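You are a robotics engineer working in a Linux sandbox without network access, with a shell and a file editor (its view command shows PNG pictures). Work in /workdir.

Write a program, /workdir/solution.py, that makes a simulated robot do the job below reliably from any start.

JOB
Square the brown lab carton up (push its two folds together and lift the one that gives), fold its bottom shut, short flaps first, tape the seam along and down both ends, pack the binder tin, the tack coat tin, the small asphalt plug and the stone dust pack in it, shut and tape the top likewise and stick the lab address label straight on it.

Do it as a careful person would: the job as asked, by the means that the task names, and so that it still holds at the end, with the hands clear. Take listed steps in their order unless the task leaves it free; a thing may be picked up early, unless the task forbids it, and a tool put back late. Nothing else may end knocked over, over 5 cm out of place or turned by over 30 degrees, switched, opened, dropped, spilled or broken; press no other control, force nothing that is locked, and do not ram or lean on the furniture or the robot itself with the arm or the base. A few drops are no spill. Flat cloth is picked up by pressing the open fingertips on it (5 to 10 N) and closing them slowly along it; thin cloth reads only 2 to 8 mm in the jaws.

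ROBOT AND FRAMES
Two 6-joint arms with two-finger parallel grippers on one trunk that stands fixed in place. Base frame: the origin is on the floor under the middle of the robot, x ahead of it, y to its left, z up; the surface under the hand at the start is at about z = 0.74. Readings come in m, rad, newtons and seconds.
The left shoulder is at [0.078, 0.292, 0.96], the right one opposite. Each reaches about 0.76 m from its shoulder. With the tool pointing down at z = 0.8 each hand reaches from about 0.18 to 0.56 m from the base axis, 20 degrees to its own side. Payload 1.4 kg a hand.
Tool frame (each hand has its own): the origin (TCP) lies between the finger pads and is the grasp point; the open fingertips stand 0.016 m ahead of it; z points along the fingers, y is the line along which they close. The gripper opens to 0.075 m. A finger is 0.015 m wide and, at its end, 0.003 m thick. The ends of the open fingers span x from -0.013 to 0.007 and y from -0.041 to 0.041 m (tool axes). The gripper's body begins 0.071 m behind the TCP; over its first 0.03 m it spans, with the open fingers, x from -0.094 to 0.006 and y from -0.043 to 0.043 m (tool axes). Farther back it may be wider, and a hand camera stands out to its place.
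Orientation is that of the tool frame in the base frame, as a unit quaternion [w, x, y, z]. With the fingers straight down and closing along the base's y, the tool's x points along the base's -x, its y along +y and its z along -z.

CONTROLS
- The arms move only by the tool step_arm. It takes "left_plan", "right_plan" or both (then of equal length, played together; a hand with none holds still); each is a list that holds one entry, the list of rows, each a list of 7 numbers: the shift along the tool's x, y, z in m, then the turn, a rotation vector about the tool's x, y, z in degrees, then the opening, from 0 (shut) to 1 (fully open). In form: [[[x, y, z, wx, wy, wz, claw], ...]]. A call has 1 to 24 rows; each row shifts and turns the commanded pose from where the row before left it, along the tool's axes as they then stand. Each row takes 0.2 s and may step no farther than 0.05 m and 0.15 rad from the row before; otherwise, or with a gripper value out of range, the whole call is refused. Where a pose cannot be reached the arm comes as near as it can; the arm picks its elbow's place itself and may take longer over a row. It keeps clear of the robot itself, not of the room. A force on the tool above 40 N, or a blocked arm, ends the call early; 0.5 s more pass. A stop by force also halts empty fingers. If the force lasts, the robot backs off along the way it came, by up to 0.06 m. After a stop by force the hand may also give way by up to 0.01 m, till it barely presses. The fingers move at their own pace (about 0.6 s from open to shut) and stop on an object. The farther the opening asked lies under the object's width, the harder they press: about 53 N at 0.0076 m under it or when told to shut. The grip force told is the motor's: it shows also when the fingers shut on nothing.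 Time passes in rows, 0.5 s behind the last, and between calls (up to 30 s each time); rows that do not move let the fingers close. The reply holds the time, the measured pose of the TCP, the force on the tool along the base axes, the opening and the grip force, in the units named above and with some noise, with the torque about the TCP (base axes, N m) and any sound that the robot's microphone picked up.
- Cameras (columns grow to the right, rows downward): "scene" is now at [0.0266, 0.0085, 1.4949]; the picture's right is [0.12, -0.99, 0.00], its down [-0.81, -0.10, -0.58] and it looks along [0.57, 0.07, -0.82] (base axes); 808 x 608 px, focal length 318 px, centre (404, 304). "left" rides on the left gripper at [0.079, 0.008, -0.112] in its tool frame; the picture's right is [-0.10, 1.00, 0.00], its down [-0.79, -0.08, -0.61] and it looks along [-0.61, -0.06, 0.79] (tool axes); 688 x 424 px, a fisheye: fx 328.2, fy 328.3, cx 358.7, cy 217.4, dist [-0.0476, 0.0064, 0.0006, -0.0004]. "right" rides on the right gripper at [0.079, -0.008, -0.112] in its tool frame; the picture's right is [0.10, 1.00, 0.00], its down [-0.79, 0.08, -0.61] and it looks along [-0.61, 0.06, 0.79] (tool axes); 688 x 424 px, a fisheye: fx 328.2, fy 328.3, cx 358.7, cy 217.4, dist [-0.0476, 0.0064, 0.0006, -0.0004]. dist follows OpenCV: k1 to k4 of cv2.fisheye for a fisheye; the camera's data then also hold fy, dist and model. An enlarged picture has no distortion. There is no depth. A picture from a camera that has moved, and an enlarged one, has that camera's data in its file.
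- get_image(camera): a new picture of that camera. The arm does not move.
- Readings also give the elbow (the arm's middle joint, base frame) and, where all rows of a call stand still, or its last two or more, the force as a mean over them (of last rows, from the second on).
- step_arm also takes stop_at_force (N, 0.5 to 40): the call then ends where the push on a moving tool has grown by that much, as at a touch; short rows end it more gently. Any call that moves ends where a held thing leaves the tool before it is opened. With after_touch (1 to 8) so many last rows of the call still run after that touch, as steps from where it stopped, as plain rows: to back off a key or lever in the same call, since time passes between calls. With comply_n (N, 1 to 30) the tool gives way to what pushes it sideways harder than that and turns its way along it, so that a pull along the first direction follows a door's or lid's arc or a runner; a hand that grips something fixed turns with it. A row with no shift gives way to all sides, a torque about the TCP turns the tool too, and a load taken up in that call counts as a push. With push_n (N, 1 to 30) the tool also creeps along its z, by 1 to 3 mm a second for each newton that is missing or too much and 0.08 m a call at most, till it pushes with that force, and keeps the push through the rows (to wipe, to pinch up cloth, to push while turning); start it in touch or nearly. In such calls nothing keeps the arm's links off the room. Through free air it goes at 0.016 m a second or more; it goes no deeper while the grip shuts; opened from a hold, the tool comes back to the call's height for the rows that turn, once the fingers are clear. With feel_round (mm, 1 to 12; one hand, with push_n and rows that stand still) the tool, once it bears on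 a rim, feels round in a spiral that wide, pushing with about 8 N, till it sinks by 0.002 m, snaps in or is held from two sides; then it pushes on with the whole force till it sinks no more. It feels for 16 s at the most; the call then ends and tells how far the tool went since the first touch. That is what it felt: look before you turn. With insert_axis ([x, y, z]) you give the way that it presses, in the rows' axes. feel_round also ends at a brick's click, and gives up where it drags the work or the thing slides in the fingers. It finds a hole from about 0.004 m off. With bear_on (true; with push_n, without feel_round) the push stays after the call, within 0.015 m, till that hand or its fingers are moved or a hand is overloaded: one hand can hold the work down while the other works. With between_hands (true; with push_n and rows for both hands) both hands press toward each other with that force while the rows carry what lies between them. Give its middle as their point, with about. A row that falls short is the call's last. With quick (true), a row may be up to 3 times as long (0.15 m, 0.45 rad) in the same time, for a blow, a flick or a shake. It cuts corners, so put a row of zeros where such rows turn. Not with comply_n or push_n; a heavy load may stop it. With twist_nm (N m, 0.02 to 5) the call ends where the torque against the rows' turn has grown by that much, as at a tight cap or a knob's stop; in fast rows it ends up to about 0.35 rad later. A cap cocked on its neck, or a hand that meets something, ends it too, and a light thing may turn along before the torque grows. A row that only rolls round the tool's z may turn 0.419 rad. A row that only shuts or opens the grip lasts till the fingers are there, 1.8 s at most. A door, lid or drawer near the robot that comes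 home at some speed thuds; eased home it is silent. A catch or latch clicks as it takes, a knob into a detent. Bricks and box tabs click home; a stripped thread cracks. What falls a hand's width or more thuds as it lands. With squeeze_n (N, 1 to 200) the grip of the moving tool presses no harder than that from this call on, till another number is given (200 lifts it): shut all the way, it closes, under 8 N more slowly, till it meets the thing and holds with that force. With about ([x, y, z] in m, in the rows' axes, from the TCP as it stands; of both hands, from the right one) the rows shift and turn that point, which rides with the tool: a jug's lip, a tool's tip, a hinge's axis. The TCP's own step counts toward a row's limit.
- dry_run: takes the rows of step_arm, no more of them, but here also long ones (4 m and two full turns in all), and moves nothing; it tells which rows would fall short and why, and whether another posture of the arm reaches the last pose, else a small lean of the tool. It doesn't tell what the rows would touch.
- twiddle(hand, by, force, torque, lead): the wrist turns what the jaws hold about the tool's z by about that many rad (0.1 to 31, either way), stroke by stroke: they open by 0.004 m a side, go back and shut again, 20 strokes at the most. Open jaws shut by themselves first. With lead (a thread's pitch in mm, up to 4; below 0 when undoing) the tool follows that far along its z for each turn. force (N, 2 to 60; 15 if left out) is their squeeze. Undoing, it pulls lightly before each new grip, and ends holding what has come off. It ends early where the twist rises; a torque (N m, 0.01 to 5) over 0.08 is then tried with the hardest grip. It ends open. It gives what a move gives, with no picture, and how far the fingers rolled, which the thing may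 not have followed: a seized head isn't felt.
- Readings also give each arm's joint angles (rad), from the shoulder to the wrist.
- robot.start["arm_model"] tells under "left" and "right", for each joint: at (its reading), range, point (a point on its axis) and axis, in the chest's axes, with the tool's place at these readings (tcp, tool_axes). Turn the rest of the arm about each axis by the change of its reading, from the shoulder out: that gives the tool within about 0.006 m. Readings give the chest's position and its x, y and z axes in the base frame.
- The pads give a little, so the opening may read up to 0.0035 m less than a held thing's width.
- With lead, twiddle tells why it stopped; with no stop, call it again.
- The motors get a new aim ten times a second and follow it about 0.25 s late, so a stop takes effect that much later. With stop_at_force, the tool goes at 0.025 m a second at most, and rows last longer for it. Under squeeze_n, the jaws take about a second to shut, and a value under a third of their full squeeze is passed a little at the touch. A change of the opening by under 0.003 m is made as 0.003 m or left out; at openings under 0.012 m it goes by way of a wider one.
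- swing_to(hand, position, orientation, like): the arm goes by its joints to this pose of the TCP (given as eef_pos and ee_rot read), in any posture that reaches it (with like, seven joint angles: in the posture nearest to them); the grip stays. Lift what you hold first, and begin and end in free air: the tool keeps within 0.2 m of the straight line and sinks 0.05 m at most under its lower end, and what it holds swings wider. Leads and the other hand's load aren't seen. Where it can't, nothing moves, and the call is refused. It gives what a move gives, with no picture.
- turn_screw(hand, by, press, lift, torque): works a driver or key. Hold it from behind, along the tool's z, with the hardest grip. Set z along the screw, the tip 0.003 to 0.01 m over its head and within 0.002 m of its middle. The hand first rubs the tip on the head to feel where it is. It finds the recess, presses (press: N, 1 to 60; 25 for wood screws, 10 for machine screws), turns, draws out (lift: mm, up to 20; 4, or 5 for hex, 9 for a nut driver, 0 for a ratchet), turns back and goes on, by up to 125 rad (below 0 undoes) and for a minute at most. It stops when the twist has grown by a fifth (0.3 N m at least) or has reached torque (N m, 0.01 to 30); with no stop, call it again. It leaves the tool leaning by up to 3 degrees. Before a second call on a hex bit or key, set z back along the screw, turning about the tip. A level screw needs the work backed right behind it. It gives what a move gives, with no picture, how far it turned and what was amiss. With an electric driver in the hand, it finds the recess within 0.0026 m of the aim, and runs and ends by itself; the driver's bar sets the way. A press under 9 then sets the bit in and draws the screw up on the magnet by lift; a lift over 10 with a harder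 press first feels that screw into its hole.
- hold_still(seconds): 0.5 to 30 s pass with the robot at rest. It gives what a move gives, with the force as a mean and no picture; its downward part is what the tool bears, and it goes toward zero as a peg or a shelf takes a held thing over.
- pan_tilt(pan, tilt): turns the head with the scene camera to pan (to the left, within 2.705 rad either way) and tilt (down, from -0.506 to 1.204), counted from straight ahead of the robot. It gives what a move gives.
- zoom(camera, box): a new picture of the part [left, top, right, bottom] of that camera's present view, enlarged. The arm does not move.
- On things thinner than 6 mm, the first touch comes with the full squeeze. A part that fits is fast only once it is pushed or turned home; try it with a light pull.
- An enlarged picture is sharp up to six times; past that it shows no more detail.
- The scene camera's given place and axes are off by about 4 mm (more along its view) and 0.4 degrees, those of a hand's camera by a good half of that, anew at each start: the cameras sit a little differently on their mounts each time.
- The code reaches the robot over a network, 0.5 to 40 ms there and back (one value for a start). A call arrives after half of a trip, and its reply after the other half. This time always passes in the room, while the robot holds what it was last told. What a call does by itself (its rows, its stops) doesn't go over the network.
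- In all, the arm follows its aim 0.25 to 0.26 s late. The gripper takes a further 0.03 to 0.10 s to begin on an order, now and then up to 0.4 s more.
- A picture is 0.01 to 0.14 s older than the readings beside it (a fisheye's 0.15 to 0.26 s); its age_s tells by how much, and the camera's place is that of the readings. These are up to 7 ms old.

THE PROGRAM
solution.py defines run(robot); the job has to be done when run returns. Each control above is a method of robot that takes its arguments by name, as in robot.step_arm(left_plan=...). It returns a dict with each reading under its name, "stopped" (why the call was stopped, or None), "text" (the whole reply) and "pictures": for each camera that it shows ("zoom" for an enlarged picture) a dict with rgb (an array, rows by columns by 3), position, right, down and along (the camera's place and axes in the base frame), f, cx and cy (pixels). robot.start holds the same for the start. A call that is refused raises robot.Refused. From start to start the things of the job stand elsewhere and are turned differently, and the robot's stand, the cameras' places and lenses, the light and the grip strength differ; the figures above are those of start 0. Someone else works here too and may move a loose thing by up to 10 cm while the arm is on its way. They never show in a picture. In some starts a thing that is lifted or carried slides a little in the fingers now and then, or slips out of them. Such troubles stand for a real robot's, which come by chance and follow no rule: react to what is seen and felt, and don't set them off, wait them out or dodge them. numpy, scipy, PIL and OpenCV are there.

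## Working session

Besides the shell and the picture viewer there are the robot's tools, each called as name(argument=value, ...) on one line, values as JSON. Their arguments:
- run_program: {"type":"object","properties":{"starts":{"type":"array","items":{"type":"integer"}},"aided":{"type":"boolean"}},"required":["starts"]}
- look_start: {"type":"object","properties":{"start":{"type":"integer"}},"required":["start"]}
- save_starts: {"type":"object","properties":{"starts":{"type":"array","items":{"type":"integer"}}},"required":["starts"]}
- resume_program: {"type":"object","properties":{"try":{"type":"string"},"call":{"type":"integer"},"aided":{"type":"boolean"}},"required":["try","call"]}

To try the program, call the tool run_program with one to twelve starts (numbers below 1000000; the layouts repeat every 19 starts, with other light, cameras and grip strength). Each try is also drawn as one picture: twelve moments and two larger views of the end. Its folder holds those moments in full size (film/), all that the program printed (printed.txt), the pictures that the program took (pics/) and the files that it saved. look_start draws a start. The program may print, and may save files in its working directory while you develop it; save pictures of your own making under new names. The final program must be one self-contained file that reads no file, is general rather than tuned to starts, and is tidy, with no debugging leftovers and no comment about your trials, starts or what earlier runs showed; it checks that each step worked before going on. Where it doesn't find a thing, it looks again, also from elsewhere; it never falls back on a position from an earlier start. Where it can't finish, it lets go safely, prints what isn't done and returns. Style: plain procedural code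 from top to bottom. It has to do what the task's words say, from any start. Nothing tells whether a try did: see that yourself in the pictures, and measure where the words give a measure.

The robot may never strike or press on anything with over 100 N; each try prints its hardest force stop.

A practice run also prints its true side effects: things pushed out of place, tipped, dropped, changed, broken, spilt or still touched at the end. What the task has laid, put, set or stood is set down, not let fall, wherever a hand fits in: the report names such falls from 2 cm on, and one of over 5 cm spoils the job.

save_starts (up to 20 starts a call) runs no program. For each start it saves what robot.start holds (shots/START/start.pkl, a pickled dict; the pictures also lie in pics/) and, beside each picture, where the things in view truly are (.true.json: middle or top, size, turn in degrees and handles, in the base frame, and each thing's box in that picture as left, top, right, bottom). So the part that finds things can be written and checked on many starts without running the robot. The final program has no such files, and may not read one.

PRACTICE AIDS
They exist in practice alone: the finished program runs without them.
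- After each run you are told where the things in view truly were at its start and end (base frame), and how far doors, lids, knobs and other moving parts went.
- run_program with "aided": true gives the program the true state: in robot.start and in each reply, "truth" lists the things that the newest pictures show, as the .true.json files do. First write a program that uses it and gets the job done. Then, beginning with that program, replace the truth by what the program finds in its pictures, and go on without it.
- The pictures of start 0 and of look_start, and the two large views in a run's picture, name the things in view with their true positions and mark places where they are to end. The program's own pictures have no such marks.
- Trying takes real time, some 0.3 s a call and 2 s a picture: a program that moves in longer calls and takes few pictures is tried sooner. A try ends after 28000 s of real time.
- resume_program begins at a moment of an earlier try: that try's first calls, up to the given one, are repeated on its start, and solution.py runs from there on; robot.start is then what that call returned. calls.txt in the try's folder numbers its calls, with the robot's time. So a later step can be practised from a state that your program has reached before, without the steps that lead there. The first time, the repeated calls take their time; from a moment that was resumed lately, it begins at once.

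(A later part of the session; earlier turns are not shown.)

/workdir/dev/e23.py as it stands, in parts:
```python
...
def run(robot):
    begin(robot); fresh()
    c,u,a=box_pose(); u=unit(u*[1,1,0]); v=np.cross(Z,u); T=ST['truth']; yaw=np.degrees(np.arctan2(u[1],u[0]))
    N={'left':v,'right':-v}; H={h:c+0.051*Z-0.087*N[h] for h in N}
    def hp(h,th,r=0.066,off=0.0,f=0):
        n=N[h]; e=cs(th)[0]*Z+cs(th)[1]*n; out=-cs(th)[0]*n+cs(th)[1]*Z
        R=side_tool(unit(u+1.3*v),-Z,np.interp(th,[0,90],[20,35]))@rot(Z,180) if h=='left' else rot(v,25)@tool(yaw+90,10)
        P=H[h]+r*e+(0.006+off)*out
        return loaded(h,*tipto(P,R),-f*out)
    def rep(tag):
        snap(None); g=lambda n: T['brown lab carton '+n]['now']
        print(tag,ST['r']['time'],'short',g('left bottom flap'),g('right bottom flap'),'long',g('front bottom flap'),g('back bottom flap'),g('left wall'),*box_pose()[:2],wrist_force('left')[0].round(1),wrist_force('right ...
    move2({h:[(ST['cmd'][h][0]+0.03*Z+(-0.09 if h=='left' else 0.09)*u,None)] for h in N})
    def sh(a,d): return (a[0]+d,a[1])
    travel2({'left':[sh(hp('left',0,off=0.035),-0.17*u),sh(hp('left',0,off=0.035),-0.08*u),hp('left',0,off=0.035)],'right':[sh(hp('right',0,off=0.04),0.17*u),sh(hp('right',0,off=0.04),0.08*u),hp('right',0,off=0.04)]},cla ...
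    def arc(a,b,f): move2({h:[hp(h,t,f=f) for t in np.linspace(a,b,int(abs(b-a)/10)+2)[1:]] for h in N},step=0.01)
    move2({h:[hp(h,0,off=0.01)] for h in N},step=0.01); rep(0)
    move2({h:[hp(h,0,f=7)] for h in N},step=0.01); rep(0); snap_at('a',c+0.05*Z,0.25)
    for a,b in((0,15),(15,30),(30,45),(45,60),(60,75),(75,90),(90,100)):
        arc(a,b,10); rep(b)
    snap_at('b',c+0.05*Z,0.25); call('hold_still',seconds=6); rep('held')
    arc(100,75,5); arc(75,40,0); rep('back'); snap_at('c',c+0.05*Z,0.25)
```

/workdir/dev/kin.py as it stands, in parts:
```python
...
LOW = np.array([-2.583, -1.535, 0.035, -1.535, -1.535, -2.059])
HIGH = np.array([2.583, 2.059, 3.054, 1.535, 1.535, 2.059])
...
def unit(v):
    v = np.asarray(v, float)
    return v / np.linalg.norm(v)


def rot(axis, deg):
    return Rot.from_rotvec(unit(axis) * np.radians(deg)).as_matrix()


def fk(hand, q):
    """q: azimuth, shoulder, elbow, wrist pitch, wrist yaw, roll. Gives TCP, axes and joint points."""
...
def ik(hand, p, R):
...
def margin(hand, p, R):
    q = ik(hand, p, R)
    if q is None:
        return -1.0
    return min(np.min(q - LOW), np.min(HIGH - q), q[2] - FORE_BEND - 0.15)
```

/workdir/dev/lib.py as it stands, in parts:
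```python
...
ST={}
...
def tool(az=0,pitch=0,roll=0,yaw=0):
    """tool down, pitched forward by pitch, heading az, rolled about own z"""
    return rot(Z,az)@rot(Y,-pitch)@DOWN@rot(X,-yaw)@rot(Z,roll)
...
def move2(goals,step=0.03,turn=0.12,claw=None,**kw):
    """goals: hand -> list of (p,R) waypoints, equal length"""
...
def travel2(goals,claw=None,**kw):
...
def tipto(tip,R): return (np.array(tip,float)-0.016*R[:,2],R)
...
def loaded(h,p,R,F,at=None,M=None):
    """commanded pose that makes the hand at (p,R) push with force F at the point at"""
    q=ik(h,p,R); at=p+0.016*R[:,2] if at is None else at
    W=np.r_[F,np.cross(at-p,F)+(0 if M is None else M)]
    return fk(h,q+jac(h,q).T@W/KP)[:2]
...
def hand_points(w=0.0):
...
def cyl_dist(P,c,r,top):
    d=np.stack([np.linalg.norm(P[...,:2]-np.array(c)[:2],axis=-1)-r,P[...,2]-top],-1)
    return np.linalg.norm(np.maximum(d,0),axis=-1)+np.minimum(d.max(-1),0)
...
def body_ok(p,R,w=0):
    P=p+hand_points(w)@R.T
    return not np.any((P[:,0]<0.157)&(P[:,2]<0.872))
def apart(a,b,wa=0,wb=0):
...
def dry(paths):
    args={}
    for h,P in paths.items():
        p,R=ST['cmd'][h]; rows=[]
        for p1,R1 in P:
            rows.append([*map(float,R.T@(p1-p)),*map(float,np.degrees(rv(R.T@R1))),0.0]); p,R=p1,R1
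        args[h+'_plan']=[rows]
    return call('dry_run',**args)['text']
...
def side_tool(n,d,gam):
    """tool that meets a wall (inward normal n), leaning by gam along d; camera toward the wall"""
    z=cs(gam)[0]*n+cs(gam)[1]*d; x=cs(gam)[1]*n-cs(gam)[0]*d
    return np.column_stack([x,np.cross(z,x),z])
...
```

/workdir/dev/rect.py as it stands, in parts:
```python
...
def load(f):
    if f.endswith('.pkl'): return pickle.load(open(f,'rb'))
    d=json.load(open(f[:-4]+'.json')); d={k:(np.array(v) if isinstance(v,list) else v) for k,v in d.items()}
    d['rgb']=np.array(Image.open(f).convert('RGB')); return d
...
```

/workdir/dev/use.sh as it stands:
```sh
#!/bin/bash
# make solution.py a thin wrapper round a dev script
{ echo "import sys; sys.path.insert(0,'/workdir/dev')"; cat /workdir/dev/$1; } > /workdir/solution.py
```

```bash
cd /workdir; cat > /tmp/s2.py <<'E'
import sys; sys.path.insert(0,'/workdir/dev')
from lib import *
for cx in(0.30,0.37,0.42):
  for cy in(0.05,-0.05,-0.15):
    s=''
    for lean in(0,20,40,60,75):
        best=None
        for pitch in range(-20,60,5):
            R=rot(X,lean*-1)@tool(0,pitch); 
            if R[1,2]<-1e-6: R=rot(X,lean)@tool(0,pitch)
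            P=np.array([cx+0.087+0.025,cy,0.993]); a=tipto(P,R)
            if margin('right',*a)>0.03 and margin('right',*loaded('right',*tipto(P-0.02*X,R),-9*X))>0.03: best=pitch; break
        s+=f' lean{lean}:{best}'
    print(cx,cy,s)
E
python3 /tmp/s2.py
```

```text
0.3 0.05  lean0:30 lean20:10 lean40:-10 lean60:-20 lean75:-20
0.3 -0.05  lean0:20 lean20:5 lean40:-5 lean60:-10 lean75:-15
0.3 -0.15  lean0:15 lean20:5 lean40:0 lean60:0 lean75:0
0.37 0.05  lean0:40 lean20:25 lean40:5 lean60:-5 lean75:-10
0.37 -0.05  lean0:25 lean20:15 lean40:0 lean60:-5 lean75:-5
0.37 -0.15  lean0:20 lean20:15 lean40:5 lean60:5 lean75:5
0.42 0.05  lean0:50 lean20:35 lean40:20 lean60:5 lean75:-5
0.42 -0.05  lean0:35 lean20:25 lean40:10 lean60:5 lean75:0
0.42 -0.15  lean0:25 lean20:20 lean40:10 lean60:5 lean75:5
```

```bash
cd /workdir; sed -i "s/rot(v,25)@tool(yaw+90,10)/rot(v,35)@tool(yaw+90,15)/; s/off=0.04)/off=0.03)/g; s/return loaded(h,\*tipto(P,R),-f\*out)/return loaded(h,*tipto(P,R),-f*out-0.3*f*cs(min(th*2,90))[0]*Z*(h=='right'))/" dev/e23.py; dev/use.sh e23.py; python3 dev/mock.py dev/e23.py 046_start9 298 2>&1 | grep -E "MOCK|Error|Trace|!!" | head -30
```

```text
   MOCK call 10 both near 0.027
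   MOCK call 12 both near 0.023
   MOCK call 14 both near 0.023
   MOCK call 16 both near 0.028
   MOCK call 18 both near 0.019
   MOCK call 20 both near 0.018
   MOCK call 22 both near 0.028
   MOCK call 27 both near 0.025
   MOCK call 28 both near 0.017
```

resume_program(try="046_start9", call=193, aided=true)

```text
start 9: the program crashed; ended at 301 s after 3 calls; force stops 0; side effects: none; picture: runs/048_start9/film.png
truly, at the start (base frame, m): binder tin middle [0.692, 0.063, 0.758], turned -178.0 degrees; brown lab carton inside top [0.415, 0.135, 0.828], turned -90.0 degrees; tack coat tin middle [0.658, -0.103, 0.758], turned 163.0 degrees; small asphalt plug middle [0.718, -0.337, 0.759], turned -10.0 degrees; stone dust pack middle [0.635, 0.306, 0.757], turned -151.0 degrees; lab address label middle [0.455, 0.38, 0.815], turned -90.0 degrees; brown lab carton back bottom flap middle [0.366, -0.035, 0.752], turned to 0.0 degrees (shut 90.0, open 0.0); brown lab carton back wall middle [0.46, -0.035, 0.752], turned to 178.0 degrees (shut 90.0, open 0.0); brown lab carton left bottom flap middle [0.37, 0.175, 0.749], turned to 0.0 degrees (shut 90.0, open 0.0); brown lab carton front bottom flap middle [0.366, 0.135, 0.742], turned to 0.0 degrees (shut 90.0, open 0.0); brown lab carton left wall middle [0.46, 0.175, 0.749], turned to 2.0 degrees (shut 90.0, open 0.0); label feeder middle [0.481, 0.38, 0.777], turned -90.0 degrees; brown lab carton back top flap middle [0.554, -0.035, 0.752], turned to 0.0 degrees (shut 90.0, open 0.0); red tape gun middle [0.466, -0.271, 0.769], turned 10.0 degrees; brown lab carton left top flap middle [0.55, 0.175, 0.749], turned to 0.0 degrees (shut 90.0, open 0.0); brown lab carton front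 top flap middle [0.554, 0.135, 0.742], turned to 0.0 degrees (shut 90.0, open 0.0)
truly, at the end (base frame, m): brown lab carton middle [0.287, 0.0, 0.876], turned -85.0 degrees; binder tin middle [0.692, 0.063, 0.758], turned -178.0 degrees; brown lab carton inside top [0.374, 0.007, 0.921], turned -85.0 degrees; tack coat tin middle [0.658, -0.103, 0.758], turned 163.0 degrees; small asphalt plug middle [0.718, -0.337, 0.759], turned -10.0 degrees; stone dust pack middle [0.635, 0.306, 0.757], turned -151.0 degrees; lab address label middle [0.455, 0.38, 0.815], turned -90.0 degrees; brown lab carton right bottom flap middle [0.382, -0.081, 0.912], turned to 105.6 degrees (shut 90.0, open 0.0); brown lab carton right wall middle [0.384, -0.123, 0.876], turned to 87.8 degrees (shut 90.0, open 0.0); brown lab carton back bottom flap middle [0.461, 0.007, 0.97], turned to 0.0 degrees (shut 90.0, open 0.0); brown lab carton left bottom flap middle [0.366, 0.088, 0.914], turned to 102.9 degrees (shut 90.0, open 0.0); brown lab carton front bottom flap middle [0.287, 0.0, 0.97], turned to -0.0 degrees (shut 90.0, open 0.0); brown lab carton left wall middle [0.364, 0.13, 0.876], turned to 87.8 degrees (shut 90.0, open 0.0); brown lab carton back wall middle [0.461, 0.007, 0.876], turned to 92.2 degrees (shut 90.0, open 0.0); brown lab carton right top flap middle [0.384, -0.123, 0.787], turned to 0.0 degrees (shut 90.0, open 0.0); brown lab carton left top flap middle [0.364, 0.13, 0.787], turned to -0.0 degrees (shut 90.0, open 0.0)
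truly, parts that move: brown lab carton back bottom flap turns from 90 (shut) to 0 (open) degrees: 0 at the start, 0 to 0 on the way, 0 at the end; brown lab carton back wall turns from 90 (shut) to 0 (open) degrees: 178 at the start, 92.2 to 178 on the way, 92.2 at the end; brown lab carton left bottom flap turns from 90 (shut) to 0 (open) degrees: 0 at the start, 0 to 102.9 on the way, 102.9 at the end; brown lab carton front bottom flap turns from 90 (shut) to 0 (open) degrees: 0 at the start, 0 to 0 on the way, -0 at the end; brown lab carton left wall turns from 90 (shut) to 0 (open) degrees: 2 at the start, 2 to 87.8 on the way, 87.8 at the end; brown lab carton back top flap turns from 90 (shut) to 0 (open) degrees: 0 at the start, 0 to 1.8 on the way, 1.8 at the end; brown lab carton left top flap turns from 90 (shut) to 0 (open) degrees: 0 at the start, 0 to 0 on the way, -0 at the end; brown lab carton front top flap turns from 90 (shut) to 0 (open) degrees: 0 at the start, -0.4 to 0 on the way, -0.4 at the end
Traceback (most recent call last):
  File "solution.py", line 17, in run
    travel2({'left':[sh(hp('left',0,off=0.035),-0.17*u),sh(hp('left',0,off=0.035),-0.08*u),hp('left',0,off=0.035)],'right':[sh(hp('right',0,off=0.03),0.17*u),sh(hp('right',0,off=0.03),0.08*u),hp('right',0,off=0.03)]},claw=0); rep('pre')
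    ~~~~~~~^^^^^^^^^^^^^^^^^^^^^^^^^^^^^^^^^^^^^^^^^^^^^^^^^^^^^^^^^^^^^^^^^^^^^^^^^^^^^^^^^^^^^^^^^^^^^^^^^^^^^^^^^^^^^^^^^^^^^^^^^^^^^^^^^^^^^^^^^^^^^^^^^^^^^^^^^^^^^^^^^^^^^^^^^^^^^^^^^^^^^^^^^^^^^^^^^^^^^^^^^^^^^^^^^^^^^
  File "/workdir/dev/lib.py", line 102, in travel2
    return play({h:P+[P[-1]]*(n-len(P)) for h,P in paths.items()})
  File "/workdir/dev/lib.py", line 62, in play
    raise RuntimeError([l for l in r['text'].split('\n') if 'out of reach' in l])
RuntimeError: ["left hand out of reach, approached as far as the arm can: row 11 (row 11: the arm would meet the robot's body; short by 0.003 m and 0.052 rad)"]
```

```bash
cd /workdir; cat runs/026_start9/solution.py 2>/dev/null | head -50; ls runs | grep 026; python3 - <<'E'
import pickle,glob
d=pickle.load(open(glob.glob('/workdir/runs/026*/dry.pkl')[0],'rb')); print(type(d),len(d)); print(d[0]); print(d[5])
E
```

```text
026_start1
<class 'list'> 350
('arms', (array([0.35236432, 0.11256955, 0.78739033]), array([[-0.81979216, -0.54760047,  0.16755457],
       [-0.49260787,  0.82353538,  0.28129516],
       [-0.29202448,  0.14806486, -0.94488015]])), [(array([ 0.35999299, -0.22743045,  0.82200177]), array([[ 0.42242335, -0.83889941,  0.34322921],
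       [-0.89750181, -0.33420195,  0.28774912],
       [-0.12668469, -0.42960079, -0.89408845]])), (array([ 0.35999299, -0.21343045,  0.82200177]), array([[ 0.42242335, -0.83889941,  0.34322921],
       [-0.89750181, -0.33420195,  0.28774912],
       [-0.12668469, -0.42960079, -0.89408845]])), (array([ 0.35999299, -0.19943045,  0.82200177]), array([[ 0.42242335, -0.83889941,  0.34322921],
       [-0.89750181, -0.33420195,  0.28774912],
       [-0.12668469, -0.42960079, -0.89408845]])), (array([ 0.35999299, -0.18543045,  0.82200177]), array([[ 0.42242335, -0.83889941,  0.34322921],
       [-0.89750181, -0.33420195,  0.28774912],
       [-0.12668469, -0.42960079, -0.89408845]])), (array([ 0.35999299, -0.17143045,  0.82200177]), array([[ 0.42242335, -0.83889941,  0.34322921],
       [-0.89750181, -0.33420195,  0.28774912],
       [-0.12668469, -0.42960079, -0.89408845]])), (array([ 0.35999299, -0.15743045,  0.82200177]), array([[ 0.42242335, -0.83889941,  0.34322921],
       [-0.89750181, -0.33420195,  0.28774912],
       [-0.12668469, -0.42960079, -0.89408845]])), (array([ 0.35999299, -0.14343045,  0.82200177]), array([[ 0.42242335, -0.83889941,  0.34322921],
       [-0.89750181, -0.33420195,  0.28774912],
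       [-0.12668469, -0.42960079, -0.89408845]])), (array([ 0.35999299, -0.12943045,  0.82200177]), array([[ 0.42242335, -0.83889941,  0.34322921],
       [-0.89750181, -0.33420195,  0.28774912],
       [-0.12668469, -0.42960079, -0.89408845]])), (array([ 0.35999299, -0.11543045,  0.82200177]), array([[ 0.42242335, -0.83889941,  0.34322921],
       [-0.89750181, -0.33420195,  0.28774912],
       [-0.12668469, -0.42960079, -0.89408845]])), (array([ 0.35999299, -0.10143045,  0.82200177]), array([[ 0.42242335, -0.83889941,  0.34322921],
       [-0.89750181, -0.33420195,  0.28774912],
       [-0.12668469, -0.42960079, -0.89408845]])), (array([ 0.35999299, -0.08743045,  0.82200177]), array([[ 0.42242335, -0.83889941,  0.34322921],
       [-0.89750181, -0.33420195,  0.28774912],
       [-0.12668469, -0.42960079, -0.89408845]])), (array([ 0.35999299, -0.07343045,  0.82200177]), array([[ 0.42242335, -0.83889941,  0.34322921],
       [-0.89750181, -0.33420195,  0.28774912],
       [-0.12668469, -0.42960079, -0.89408845]])), (array([ 0.35999299, -0.05943045,  0.82200177]), array([[ 0.42242335, -0.83889941,  0.34322921],
       [-0.89750181, -0.33420195,  0.28774912],
       [-0.12668469, -0.42960079, -0.89408845]])), (array([ 0.35999299, -0.04543045,  0.82200177]), array([[ 0.42242335, -0.83889941,  0.34322921],
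       [-0.89750181, -0.33420195,  0.28774912],
       [-0.12668469, -0.42960079, -0.89408845]])), (array([ 0.35999299, -0.03143045,  0.82200177]), array([[ 0.42242335, -0.83889941,  0.34322921],
       [-0.89750181, -0.33420195,  0.28774912],
       [-0.12668469, -0.42960079, -0.89408845]])), (array([ 0.35999299, -0.01743045,  0.82200177]), array([[ 0.42242335, -0.83889941,  0.34322921],
       [-0.89750181, -0.33420195,  0.28774912],
       [-0.12668469, -0.42960079, -0.89408845]])), (array([ 0.35999299, -0.00343045,  0.82200177]), array([[ 0.42242335, -0.83889941,  0.34322921],
       [-0.89750181, -0.33420195,  0.28774912],
       [-0.12668469, -0.42960079, -0.89408845]])), (array([0.35999299, 0.01056955, 0.82200177]), array([[ 0.42242335, -0.83889941,  0.34322921],
       [-0.89750181, -0.33420195,  0.28774912],
       [-0.12668469, -0.42960079, -0.89408845]])), (array([0.35999299, 0.02456955, 0.82200177]), array([[ 0.42242335, -0.83889941,  0.34322921],
       [-0.89750181, -0.33420195,  0.28774912],
       [-0.12668469, -0.42960079, -0.89408845]])), (array([0.35999299, 0.03856955, 0.82200177]), array([[ 0.42242335, -0.83889941,  0.34322921],
       [-0.89750181, -0.33420195,  0.28774912],
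       [-0.12668469, -0.42960079, -0.89408845]])), (array([0.35999299, 0.05256955, 0.82200177]), array([[ 0.42242335, -0.83889941,  0.34322921],
       [-0.89750181, -0.33420195,  0.28774912],
       [-0.12668469, -0.42960079, -0.89408845]])), (array([0.35999299, 0.06656955, 0.82200177]), array([[ 0.42242335, -0.83889941,  0.34322921],
       [-0.89750181, -0.33420195,  0.28774912],
       [-0.12668469, -0.42960079, -0.89408845]])), (array([0.35999299, 0.08056955, 0.82200177]), array([[ 0.42242335, -0.83889941,  0.34322921],
       [-0.89750181, -0.33420195,  0.28774912],
       [-0.12668469, -0.42960079, -0.89408845]]))], 'right hand would fall short: row 16, 17, 18, 19, 20, 21, 22, 23 (row 16: the arm would meet the other arm; short by 0.004 m and 0.0 rad; another posture of the arm reaches the last pose)')
('arms', (array([ 0.41625497, -0.02059231,  0.91684268]), array([[-0.91081241,  0.30910403,  0.27363381],
       [ 0.27369061,  0.94836597, -0.16029796],
       [-0.30905374, -0.07111037, -0.94838236]])), [(array([ 0.40049273, -0.36059231,  0.93282188]), array([[ 0.02927351, -0.95657831,  0.29000171],
       [-0.97888795, -0.08614963, -0.1853554 ],
       [ 0.2022905 , -0.27845318, -0.93890489]])), (array([ 0.40049273, -0.34659231,  0.93282188]), array([[ 0.02927351, -0.95657831,  0.29000171],
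       [-0.97888795, -0.08614963, -0.1853554 ],
       [ 0.2022905 , -0.27845318, -0.93890489]])), (array([ 0.40049273, -0.33259231,  0.93282188]), array([[ 0.02927351, -0.95657831,  0.29000171],
       [-0.97888795, -0.08614963, -0.1853554 ],
       [ 0.2022905 , -0.27845318, -0.93890489]])), (array([ 0.40049273, -0.31859231,  0.93282188]), array([[ 0.02927351, -0.95657831,  0.29000171],
       [-0.97888795, -0.08614963, -0.1853554 ],
       [ 0.2022905 , -0.27845318, -0.93890489]])), (array([ 0.40049273, -0.30459231,  0.93282188]), array([[ 0.02927351, -0.95657831,  0.29000171],
       [-0.97888795, -0.08614963, -0.1853554 ],
       [ 0.2022905 , -0.27845318, -0.93890489]])), (array([ 0.40049273, -0.29059231,  0.93282188]), array([[ 0.02927351, -0.95657831,  0.29000171],
       [-0.97888795, -0.08614963, -0.1853554 ],
       [ 0.2022905 , -0.27845318, -0.93890489]])), (array([ 0.40049273, -0.27659231,  0.93282188]), array([[ 0.02927351, -0.95657831,  0.29000171],
       [-0.97888795, -0.08614963, -0.1853554 ],
       [ 0.2022905 , -0.27845318, -0.93890489]])), (array([ 0.40049273, -0.26259231,  0.93282188]), array([[ 0.02927351, -0.95657831,  0.29000171],
       [-0.97888795, -0.08614963, -0.1853554 ],
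       [ 0.2022905 , -0.27845318, -0.93890489]])), (array([ 0.40049273, -0.24859231,  0.93282188]), array([[ 0.02927351, -0.95657831,  0.29000171],
       [-0.97888795, -0.08614963, -0.1853554 ],
       [ 0.2022905 , -0.27845318, -0.93890489]])), (array([ 0.40049273, -0.23459231,  0.93282188]), array([[ 0.02927351, -0.95657831,  0.29000171],
       [-0.97888795, -0.08614963, -0.1853554 ],
       [ 0.2022905 , -0.27845318, -0.93890489]])), (array([ 0.40049273, -0.22059231,  0.93282188]), array([[ 0.02927351, -0.95657831,  0.29000171],
       [-0.97888795, -0.08614963, -0.1853554 ],
       [ 0.2022905 , -0.27845318, -0.93890489]])), (array([ 0.40049273, -0.20659231,  0.93282188]), array([[ 0.02927351, -0.95657831,  0.29000171],
       [-0.97888795, -0.08614963, -0.1853554 ],
       [ 0.2022905 , -0.27845318, -0.93890489]])), (array([ 0.40049273, -0.19259231,  0.93282188]), array([[ 0.02927351, -0.95657831,  0.29000171],
       [-0.97888795, -0.08614963, -0.1853554 ],
       [ 0.2022905 , -0.27845318, -0.93890489]])), (array([ 0.40049273, -0.17859231,  0.93282188]), array([[ 0.02927351, -0.95657831,  0.29000171],
       [-0.97888795, -0.08614963, -0.1853554 ],
       [ 0.2022905 , -0.27845318, -0.93890489]])), (array([ 0.40049273, -0.16459231,  0.93282188]), array([[ 0.02927351, -0.95657831,  0.29000171],
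       [-0.97888795, -0.08614963, -0.1853554 ],
       [ 0.2022905 , -0.27845318, -0.93890489]])), (array([ 0.40049273, -0.15059231,  0.93282188]), array([[ 0.02927351, -0.95657831,  0.29000171],
       [-0.97888795, -0.08614963, -0.1853554 ],
       [ 0.2022905 , -0.27845318, -0.93890489]])), (array([ 0.40049273, -0.13659231,  0.93282188]), array([[ 0.02927351, -0.95657831,  0.29000171],
       [-0.97888795, -0.08614963, -0.1853554 ],
       [ 0.2022905 , -0.27845318, -0.93890489]])), (array([ 0.40049273, -0.12259231,  0.93282188]), array([[ 0.02927351, -0.95657831,  0.29000171],
       [-0.97888795, -0.08614963, -0.1853554 ],
       [ 0.2022905 , -0.27845318, -0.93890489]])), (array([ 0.40049273, -0.10859231,  0.93282188]), array([[ 0.02927351, -0.95657831,  0.29000171],
       [-0.97888795, -0.08614963, -0.1853554 ],
       [ 0.2022905 , -0.27845318, -0.93890489]])), (array([ 0.40049273, -0.09459231,  0.93282188]), array([[ 0.02927351, -0.95657831,  0.29000171],
       [-0.97888795, -0.08614963, -0.1853554 ],
       [ 0.2022905 , -0.27845318, -0.93890489]])), (array([ 0.40049273, -0.08059231,  0.93282188]), array([[ 0.02927351, -0.95657831,  0.29000171],
       [-0.97888795, -0.08614963, -0.1853554 ],
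       [ 0.2022905 , -0.27845318, -0.93890489]])), (array([ 0.40049273, -0.06659231,  0.93282188]), array([[ 0.02927351, -0.95657831,  0.29000171],
       [-0.97888795, -0.08614963, -0.1853554 ],
       [ 0.2022905 , -0.27845318, -0.93890489]])), (array([ 0.40049273, -0.05259231,  0.93282188]), array([[ 0.02927351, -0.95657831,  0.29000171],
       [-0.97888795, -0.08614963, -0.1853554 ],
       [ 0.2022905 , -0.27845318, -0.93890489]]))], 'right hand would fall short: row 14, 15, 16, 17, 18, 19, 20, 21, 22, 23 (row 14: the arm would meet the other arm; short by 0.01 m and 0.0 rad; another posture of the arm reaches the last pose)')
```

```bash
cd /workdir; python3 - <<'E'
s=open('dev/e23.py').read()
s=s.replace("side_tool(unit(u+1.3*v),-Z,np.interp(th,[0,90],[20,35]))","side_tool(unit(u+0.9*v),-Z,np.interp(th,[0,90],[30,35]))")
s=s.replace("sh(hp('left',0,off=0.035),-0.17*u),sh(hp('left',0,off=0.035),-0.08*u),hp('left',0,off=0.035)","sh(hp('left',0,off=0.03),-0.17*u+0.05*v),sh(hp('left',0,off=0.03),-0.14*u),hp('left',0,off=0.03)")
s+="""    move2({h:[(ST['cmd'][h][0]+0.02*Z+(-0.05 if h=='left' else 0.05)*u,None)] for h in N})
    travel2({'left':[([0.3,0.4,1.0],tool(0))],'right':[([0.3,-0.4,1.0],tool(0))]}); rep('parked')
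    if ST['r']['time']<1: return
    rng=np.random.default_rng(1); D=[]; q0=ik('left',*ST['cmd']['left'])
    while len(D)<400:
        q1=rng.uniform(LOW+0.05,HIGH-0.05); q1[2]=max(q1[2],0.6); q1[0]=rng.uniform(-1.8,1.2)
        p,R,J=fk('left',q1); P=p+hand_points()@R.T
        if P[:,0].min()>0.12 or p[2]<0.74 or p[0]<0.08 or p[1]<-0.15 or R[2,2]>0.3 or p[2]>1.25: continue
        qs=[q0+(q1-q0)*s for s in np.r_[0.1,0.2,0.3,0.4,np.linspace(0.45,1,20)]]
        try: D.append((qs,dry({'left':[fk('left',q)[:2] for q in qs]})))
        except robot.Refused as e: print(e)
    pickle.dump(D,open('dry.pkl','wb'))
"""
open('dev/e23.py','w').write(s)
s=open('dev/lib.py').read()
s=s.replace("    return not np.any((P[:,0]<0.157)&(P[:,2]<0.872))","    return not np.any((P[:,0]<0.157)&(P[:,2]<0.872)|(np.hypot(P[:,0]-0.06,np.abs(P[:,1])-0.3)<0.1)&(P[:,2]<1.02))")
open('dev/lib.py','w').write(s)
E
dev/use.sh e23.py; python3 dev/mock.py dev/e23.py 046_start9 298 2>&1 | grep -E "MOCK|Error|Trace|!!" | head -30
```

```text
   MOCK call 3 left body [0.2846 0.1773 1.0036]
   MOCK call 10 both near 0.026
   MOCK call 12 both near 0.022
   MOCK call 14 both near 0.022
   MOCK call 16 both near 0.023
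   MOCK call 18 both near 0.019
   MOCK call 20 both near 0.021
   MOCK call 27 both near 0.027
   MOCK call 28 both near 0.017
```

```bash
cd /workdir; python3 - <<'E'
s=open('dev/e23.py').read()
s=s.replace("sh(hp('left',0,off=0.03),-0.17*u+0.05*v),sh(hp('left',0,off=0.03),-0.14*u),hp('left',0,off=0.03)","(hp('left',0,off=0.03)[0]-0.17*u+0.04*v,RW),(hp('left',0,off=0.03)[0]-0.13*u,RW),hp('left',0,off=0.03)")
s=s.replace("    def sh(a,d)","    RW=side_tool(unit(u+0.1*v),-Z,45)@rot(Z,180)\n    def sh(a,d)")
open('dev/e23.py','w').write(s)
E
dev/use.sh e23.py; python3 dev/mock.py dev/e23.py 046_start9 298 2>&1 | grep -E "MOCK|Error|Trace|!!" | grep -v near| head -30
```

```text
(no output)
```

resume_program(try="046_start9", call=193, aided=true)

```text
start 9: the program ran to its end; ended at 350 s after 433 calls; force stops 0; side effects: none; picture: runs/049_start9/film.png
truly, at the start (base frame, m): binder tin middle [0.692, 0.063, 0.758], turned -178.0 degrees; brown lab carton inside top [0.415, 0.135, 0.828], turned -90.0 degrees; tack coat tin middle [0.658, -0.103, 0.758], turned 163.0 degrees; small asphalt plug middle [0.718, -0.337, 0.759], turned -10.0 degrees; stone dust pack middle [0.635, 0.306, 0.757], turned -151.0 degrees; lab address label middle [0.455, 0.38, 0.815], turned -90.0 degrees; brown lab carton back bottom flap middle [0.366, -0.035, 0.752], turned to 0.0 degrees (shut 90.0, open 0.0); brown lab carton back wall middle [0.46, -0.035, 0.752], turned to 178.0 degrees (shut 90.0, open 0.0); brown lab carton left bottom flap middle [0.37, 0.175, 0.749], turned to 0.0 degrees (shut 90.0, open 0.0); brown lab carton front bottom flap middle [0.366, 0.135, 0.742], turned to 0.0 degrees (shut 90.0, open 0.0); brown lab carton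 left wall middle [0.46, 0.175, 0.749], turned to 2.0 degrees (shut 90.0, open 0.0); label feeder middle [0.481, 0.38, 0.777], turned -90.0 degrees; brown lab carton back top flap middle [0.554, -0.035, 0.752], turned to 0.0 degrees (shut 90.0, open 0.0); red tape gun middle [0.466, -0.271, 0.769], turned 10.0 degrees; brown lab carton left top flap middle [0.55, 0.175, 0.749], turned to 0.0 degrees (shut 90.0, open 0.0); brown lab carton front top flap middle [0.554, 0.135, 0.742], turned to 0.0 degrees (shut 90.0, open 0.0)
truly, at the end (base frame, m): brown lab carton middle [0.204, 0.043, 0.868], turned -106.0 degrees; binder tin middle [0.692, 0.063, 0.758], turned -178.0 degrees; brown lab carton inside top [0.284, 0.019, 0.918], turned -106.0 degrees; tack coat tin middle [0.658, -0.103, 0.758], turned 163.0 degrees; small asphalt plug middle [0.718, -0.337, 0.759], turned -10.0 degrees; stone dust pack middle [0.635, 0.306, 0.757], turned -151.0 degrees; lab address label middle [0.455, 0.38, 0.815], turned -90.0 degrees; brown lab carton left wall middle [0.322, 0.14, 0.875], turned to 89.7 degrees (shut 90.0, open 0.0); label feeder middle [0.481, 0.38, 0.777], turned -90.0 degrees; red tape gun middle [0.466, -0.437, 0.769], turned 10.0 degrees; brown lab carton left bottom flap middle [0.308, 0.1, 0.912], turned to 102.5 degrees (shut 90.0, open 0.0); brown lab carton right wall middle [0.252, -0.104, 0.871], turned to 89.7 degrees (shut 90.0, open 0.0); brown lab carton left top flap middle [0.328, 0.141, 0.786], turned to -1.4 degrees (shut 90.0, open 0.0); brown lab carton right bottom flap middle [0.261, -0.063, 0.908], turned to 104.7 degrees (shut 90.0, open 0.0); brown lab carton right top flap middle [0.257, -0.103, 0.781], turned to 1.1 degrees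 (shut 90.0, open 0.0); brown lab carton front bottom flap middle [0.224, 0.035, 0.954], turned to 38.3 degrees (shut 90.0, open 0.0)
truly, parts that move: brown lab carton back bottom flap turns from 90 (shut) to 0 (open) degrees: 0 at the start, 0 to 26.7 on the way, 7.7 at the end; brown lab carton back wall turns from 90 (shut) to 0 (open) degrees: 178 at the start, 90.3 to 178 on the way, 90.3 at the end; brown lab carton left bottom flap turns from 90 (shut) to 0 (open) degrees: 0 at the start, 0 to 102.9 on the way, 102.5 at the end; brown lab carton front bottom flap turns from 90 (shut) to 0 (open) degrees: 0 at the start, 0 to 69.2 on the way, 38.3 at the end; brown lab carton left wall turns from 90 (shut) to 0 (open) degrees: 2 at the start, 2 to 89.7 on the way, 89.7 at the end; brown lab carton back top flap turns from 90 (shut) to 0 (open) degrees: 0 at the start, -2.3 to 1.8 on the way, -0.7 at the end; brown lab carton left top flap turns from 90 (shut) to 0 (open) degrees: 0 at the start, -1.5 to 2.2 on the way, -1.4 at the end; brown lab carton front top flap turns from 90 (shut) to 0 (open) degrees: 0 at the start, -0.4 to 2.3 on the way, 1 at the end
pre 303.0 short 102.9 105.6 long -0.0 0.0 87.8 [0.374  0.0035 0.876 ] [ 0.0788 -0.9969  0.    ] [ 1.6 -0.1  0. ] [-0.7 -0.7 -0.4] 
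0 304.0 short 102.9 105.5 long -0.0 0.4 87.8 [0.371  0.0035 0.876 ] [ 0.071  -0.9975  0.    ] [0.2 0.9 1.1] [-0.3 -0.8  0.4] 
0 305.8 short 102.8 105.5 long 11.1 9.5 88.1 [0.3665 0.007  0.876 ] [-0.0197 -0.9998  0.    ] [5.4 0.4 0.7] [-4.9 -0.7 -1.2] 
15 308.0 short 102.8 105.5 long 27.3 14.6 87.7 [0.3625 0.008  0.876 ] [-0.0354 -0.9994  0.    ] [ 7.6  1.4 -0.8] [-8.5 -1.7 -4.2] 
30 309.4 short 102.8 105.5 long 44.0 26.7 87.7 [0.36   0.008  0.8765] [-0.0315 -0.9995 -0.0039] [ 7.7  1.2 -3.3] [-8.1 -1.6 -4.9] 
45 310.8 short 102.6 105.1 long 69.2 22.5 87.7 [0.344  0.0085 0.8745] [-0.0866 -0.9962 -0.0039] [ 7.1  1.5 -4.4] [-7.7 -1.2 -4.9] 
60 312.2 short 102.5 104.8 long 57.8 11.0 87.7 [0.2835 0.0225 0.8735] [-0.2637 -0.9642 -0.0275] [ 1.6  0.6 -1.8] [-0.8 -0.8  0.9] 
75 313.6 short 102.5 104.7 long 63.3 6.7 88.0 [0.285  0.022  0.8735] [-0.2757 -0.961  -0.0197] [ 1.8 -0.4 -5.5] [-0.5 -0.7  0.8] 
90 315.1 short 102.5 104.7 long 66.7 7.8 88.2 [0.2865 0.0195 0.873 ] [-0.2804 -0.9597 -0.0158] [  3.2  -4.  -11.6] [ 1.   1.5 -4.9] 
100 316.3 short 102.5 104.7 long 67.4 7.5 88.6 [0.286 0.019 0.873] [-0.283  -0.959  -0.0157] [  7.2  -9.1 -18.1] [ 3.3  4.  -9. ] 
held 323.3 short 102.5 104.7 long 67.4 7.4 88.7 [0.286 0.019 0.873] [-0.283  -0.959  -0.0157] [  7.3  -9.2 -18.1] [ 3.3  4.  -8.8] 
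back 328.6 short 102.5 104.7 long 38.3 7.7 89.7 [0.287 0.018 0.873] [-0.2757 -0.9611 -0.0158] [-0.8  2.2  2.1] [-0.7 -0.9  0.5] 
parked 332.8 short 102.5 104.7 long 38.3 7.7 89.7 [0.287 0.018 0.873] [-0.2757 -0.9611 -0.0158] [ 0.7 -0.3  1.7] [-0.  -0.   1.7]
```

```bash
cd /workdir; cat > /tmp/d1.py <<'E'
import sys,re; sys.path.insert(0,'/workdir/dev')
from lib import *
import collections
D=pickle.load(open('/workdir/runs/049_start9/dry.pkl','rb'))
why=collections.Counter(); free=[]; hit=[]
for qs,t in D:
    m=re.search(r'\(row (\d+): ([^;)]*)',t)
    k=int(m.group(1))-1 if m else len(qs); why[m.group(2) if m else 'ok']+=1
    free+=qs[:k]
    if m and 'body' in m.group(2) or m and 'itself' in m.group(2): hit.append((qs[k],m.group(2)))
print(why)
def pts(q):
    p,R,(s,e,w,c)=fk('left',q); return p+hand_points()@R.T,np.linspace(e,w,8),np.linspace(w,c,4),s,e
def feats(q):
    H,F,W,s,e=pts(q)
    base=lambda P:cyl_dist(P,(0.06,0.3),0,0.96).min()
    d=unit(e-s); t=np.clip((H-s)@d,0,0.264); up=np.linalg.norm(H-s-t[:,None]*d,axis=1).min()
    col=lambda P:np.hypot(P[:,0],P[:,1]).min()
    box=lambda P:np.maximum(P[:,0]-0.145,P[:,2]-0.86).min()
    w=W[0]; d=unit(w-e); t=np.clip((H-e)@d,0,0.25); fo=np.linalg.norm(H-e-t[:,None]*d,axis=1).min()
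    return [base(H),base(W),up,col(H),col(W),col(F),box(H),box(W),fo]
A=np.array([feats(q) for q in free]); B=np.array([feats(q) for q,_ in hit])
n='baseH baseW upper colH colW colF boxH boxW fore'.split()
print('min free',dict(zip(n,A.min(0).round(3))))
print('1% free',dict(zip(n,np.percentile(A,0.5,axis=0).round(3))))
for m in(0,0.01,0.02):
    E=B<A.min(0)+m; print(m,'explained',E.any(1).sum(),'of',len(B),E.sum(0))
for b,(q,w) in zip(B,hit):
    if not(b<A.min(0)+0.02).any(): print(b.round(2),fk('left',q)[0].round(2),w[-12:])
E
python3 /tmp/d1.py | head -40
```

```text
Counter({'ok': 239, "the arm would meet the robot's body": 150, "the arm can't take that pose from this posture": 10, 'the arm would meet the other arm': 1})
min free {'baseH': np.float64(0.034), 'baseW': np.float64(0.089), 'upper': np.float64(0.016), 'colH': np.float64(0.002), 'colW': np.float64(0.022), 'colF': np.float64(0.033), 'boxH': np.float64(-0.055), 'boxW': np.float64(0.007), 'fore': np.float64(0.005)}
1% free {'baseH': np.float64(0.054), 'baseW': np.float64(0.123), 'upper': np.float64(0.035), 'colH': np.float64(0.044), 'colW': np.float64(0.102), 'colF': np.float64(0.109), 'boxH': np.float64(-0.008), 'boxW': np.float64(0.06), 'fore': np.float64(0.008)}
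0 explained 6 of 150 [3 2 2 0 1 0 2 1 0]
0.01 explained 32 of 150 [17  4 11  3  2  1  2  1 10]
0.02 explained 84 of 150 [28  6 29  4  2  1  4  2 58]
[0.07 0.22 0.05 0.36 0.5  0.34 0.01 0.12 0.05] [0.17 0.41 0.83] robot's body
[ 0.15  0.19  0.13  0.09  0.15  0.16 -0.01  0.14  0.03] [0.24 0.13 0.9 ] robot's body
[ 0.14  0.25  0.13  0.13  0.19  0.19 -0.01  0.11  0.04] [0.22 0.21 0.87] robot's body
[ 0.18  0.27  0.17  0.13  0.2   0.2  -0.    0.07  0.04] [0.24 0.18 0.82] robot's body
[0.09 0.21 0.06 0.27 0.45 0.47 0.01 0.11 0.03] [0.17 0.23 0.83] robot's body
[0.11 0.17 0.1  0.15 0.25 0.25 0.   0.13 0.04] [0.17 0.07 0.84] robot's body
[0.09 0.23 0.14 0.27 0.33 0.32 0.   0.12 0.03] [0.29 0.35 0.75] robot's body
[0.11 0.14 0.16 0.29 0.4  0.4  0.01 0.05 0.03] [0.3  0.24 0.71] robot's body
[ 0.13  0.26  0.17  0.2   0.26  0.26 -0.01  0.1   0.04] [0.21 0.27 0.79] robot's body
[0.06 0.16 0.04 0.18 0.29 0.29 0.02 0.2  0.03] [0.16 0.3  0.9 ] robot's body
[0.09 0.2  0.07 0.3  0.48 0.42 0.   0.08 0.03] [0.18 0.26 0.91] robot's body
[0.11 0.28 0.09 0.38 0.53 0.46 0.01 0.17 0.04] [0.18 0.35 0.81] robot's body
[ 0.06  0.22  0.07  0.32  0.5   0.45 -0.    0.08  0.04] [0.13 0.31 0.87] robot's body
[0.14 0.24 0.13 0.4  0.53 0.37 0.   0.12 0.04] [0.17 0.42 0.83] robot's body
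[ 0.1   0.23  0.12  0.24  0.3   0.28 -0.01  0.1   0.04] [0.19 0.32 0.85] robot's body
[0.11 0.26 0.12 0.38 0.53 0.44 0.02 0.12 0.04] [0.17 0.36 0.85] robot's body
[0.09 0.24 0.06 0.35 0.51 0.43 0.01 0.11 0.04] [0.17 0.32 0.82] robot's body
[0.13 0.21 0.12 0.14 0.27 0.26 0.01 0.14 0.04] [0.16 0.15 0.83] robot's body
[ 0.06  0.21  0.08  0.37  0.49  0.4  -0.    0.06  0.03] [0.19 0.35 0.78] robot's body
[ 0.09  0.22  0.13  0.34  0.5   0.53 -0.01  0.07  0.04] [0.17 0.31 0.69] robot's body
[ 0.13  0.24  0.15  0.36  0.52  0.48 -0.    0.09  0.04] [0.22 0.31 0.82] robot's body
[0.06 0.13 0.04 0.28 0.36 0.22 0.04 0.2  0.04] [0.19 0.31 0.91] robot's body
[0.28 0.32 0.23 0.11 0.2  0.19 0.   0.11 0.03] [ 0.19 -0.06  0.81] robot's body
[ 0.27  0.28  0.25  0.15  0.25  0.24 -0.    0.09  0.04] [ 0.28 -0.07  0.76] robot's body
[ 0.22  0.25  0.19  0.15  0.2   0.2  -0.    0.06  0.04] [0.27 0.06 0.77] robot's body
[0.1  0.25 0.1  0.18 0.28 0.26 0.01 0.11 0.04] [0.16 0.24 0.86] robot's body
[0.1  0.2  0.1  0.19 0.3  0.28 0.   0.1  0.04] [0.17 0.23 0.8 ] robot's body
[0.1  0.23 0.14 0.34 0.41 0.42 0.01 0.14 0.03] [0.17 0.41 0.8 ] robot's body
[0.09 0.24 0.05 0.31 0.49 0.42 0.   0.13 0.03] [0.16 0.29 0.87] robot's body
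[ 0.06  0.19  0.1   0.22  0.28  0.3  -0.03  0.07  0.03] [0.14 0.34 0.76] robot's body
[ 0.16  0.18  0.12  0.43  0.48  0.48 -0.01  0.03  0.03] [0.32 0.36 0.83] robot's body
[ 0.13  0.15  0.11  0.41  0.41  0.28 -0.    0.13  0.03] [0.14 0.57 0.92] robot's body
[0.09 0.2  0.1  0.22 0.36 0.31 0.01 0.11 0.04] [0.17 0.3  0.81] robot's body
[ 0.15  0.31  0.16  0.11  0.23  0.21 -0.01  0.08  0.03] [0.17 0.18 0.79] robot's body
```

```bash
cd /workdir; cat >> /tmp/d1.py <<'E'
print('-----')
th=np.array([0.075,0.1,0.05,0.05,0.09,0.09,0.01,0.04,0.012])
cost=lambda th:3*(~(B<th).any(1)).sum()+(A<th).any(1).sum()*0.15
for it in range(4):
    for i in range(9):
        c=[(cost(np.r_[th[:i],x,th[i+1:]]),x) for x in np.arange(-0.02,0.16,0.002)]; th[i]=min(c)[1]
print(dict(zip(n,th.round(3).tolist())),'missed',(~(B<th).any(1)).sum(),'false',(A<th).any(1).sum(),len(A),(B<th).sum(0),(A<th).sum(0))
for b,(q,w) in zip(B,hit):
    if not(b<th).any(): print(b.round(2),fk('left',q)[0].round(2),q.round(1))
E
python3 /tmp/d1.py | sed -n '/-----/,$p' | head -20
```

```text
-----
{'baseH': -0.02, 'baseW': -0.02, 'upper': 0.038, 'colH': -0.02, 'colW': 0.09, 'colF': -0.02, 'boxH': 0.018, 'boxW': -0.02, 'fore': -0.02} missed 2 false 402 8078 [  0   0  31   0   4   0 120   0   0] [  0   0  57   0  22   0 336   0   0]
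[0.13 0.23 0.15 0.41 0.46 0.39 0.02 0.13 0.02] [0.27 0.5  0.79] [ 0.3  0.5  2.6 -0.3  0.9  0.5]
[0.06 0.16 0.04 0.18 0.29 0.29 0.02 0.2  0.03] [0.16 0.3  0.9 ] [-0.6 -0.4  2.5  1.3  0.6 -1.7]
```

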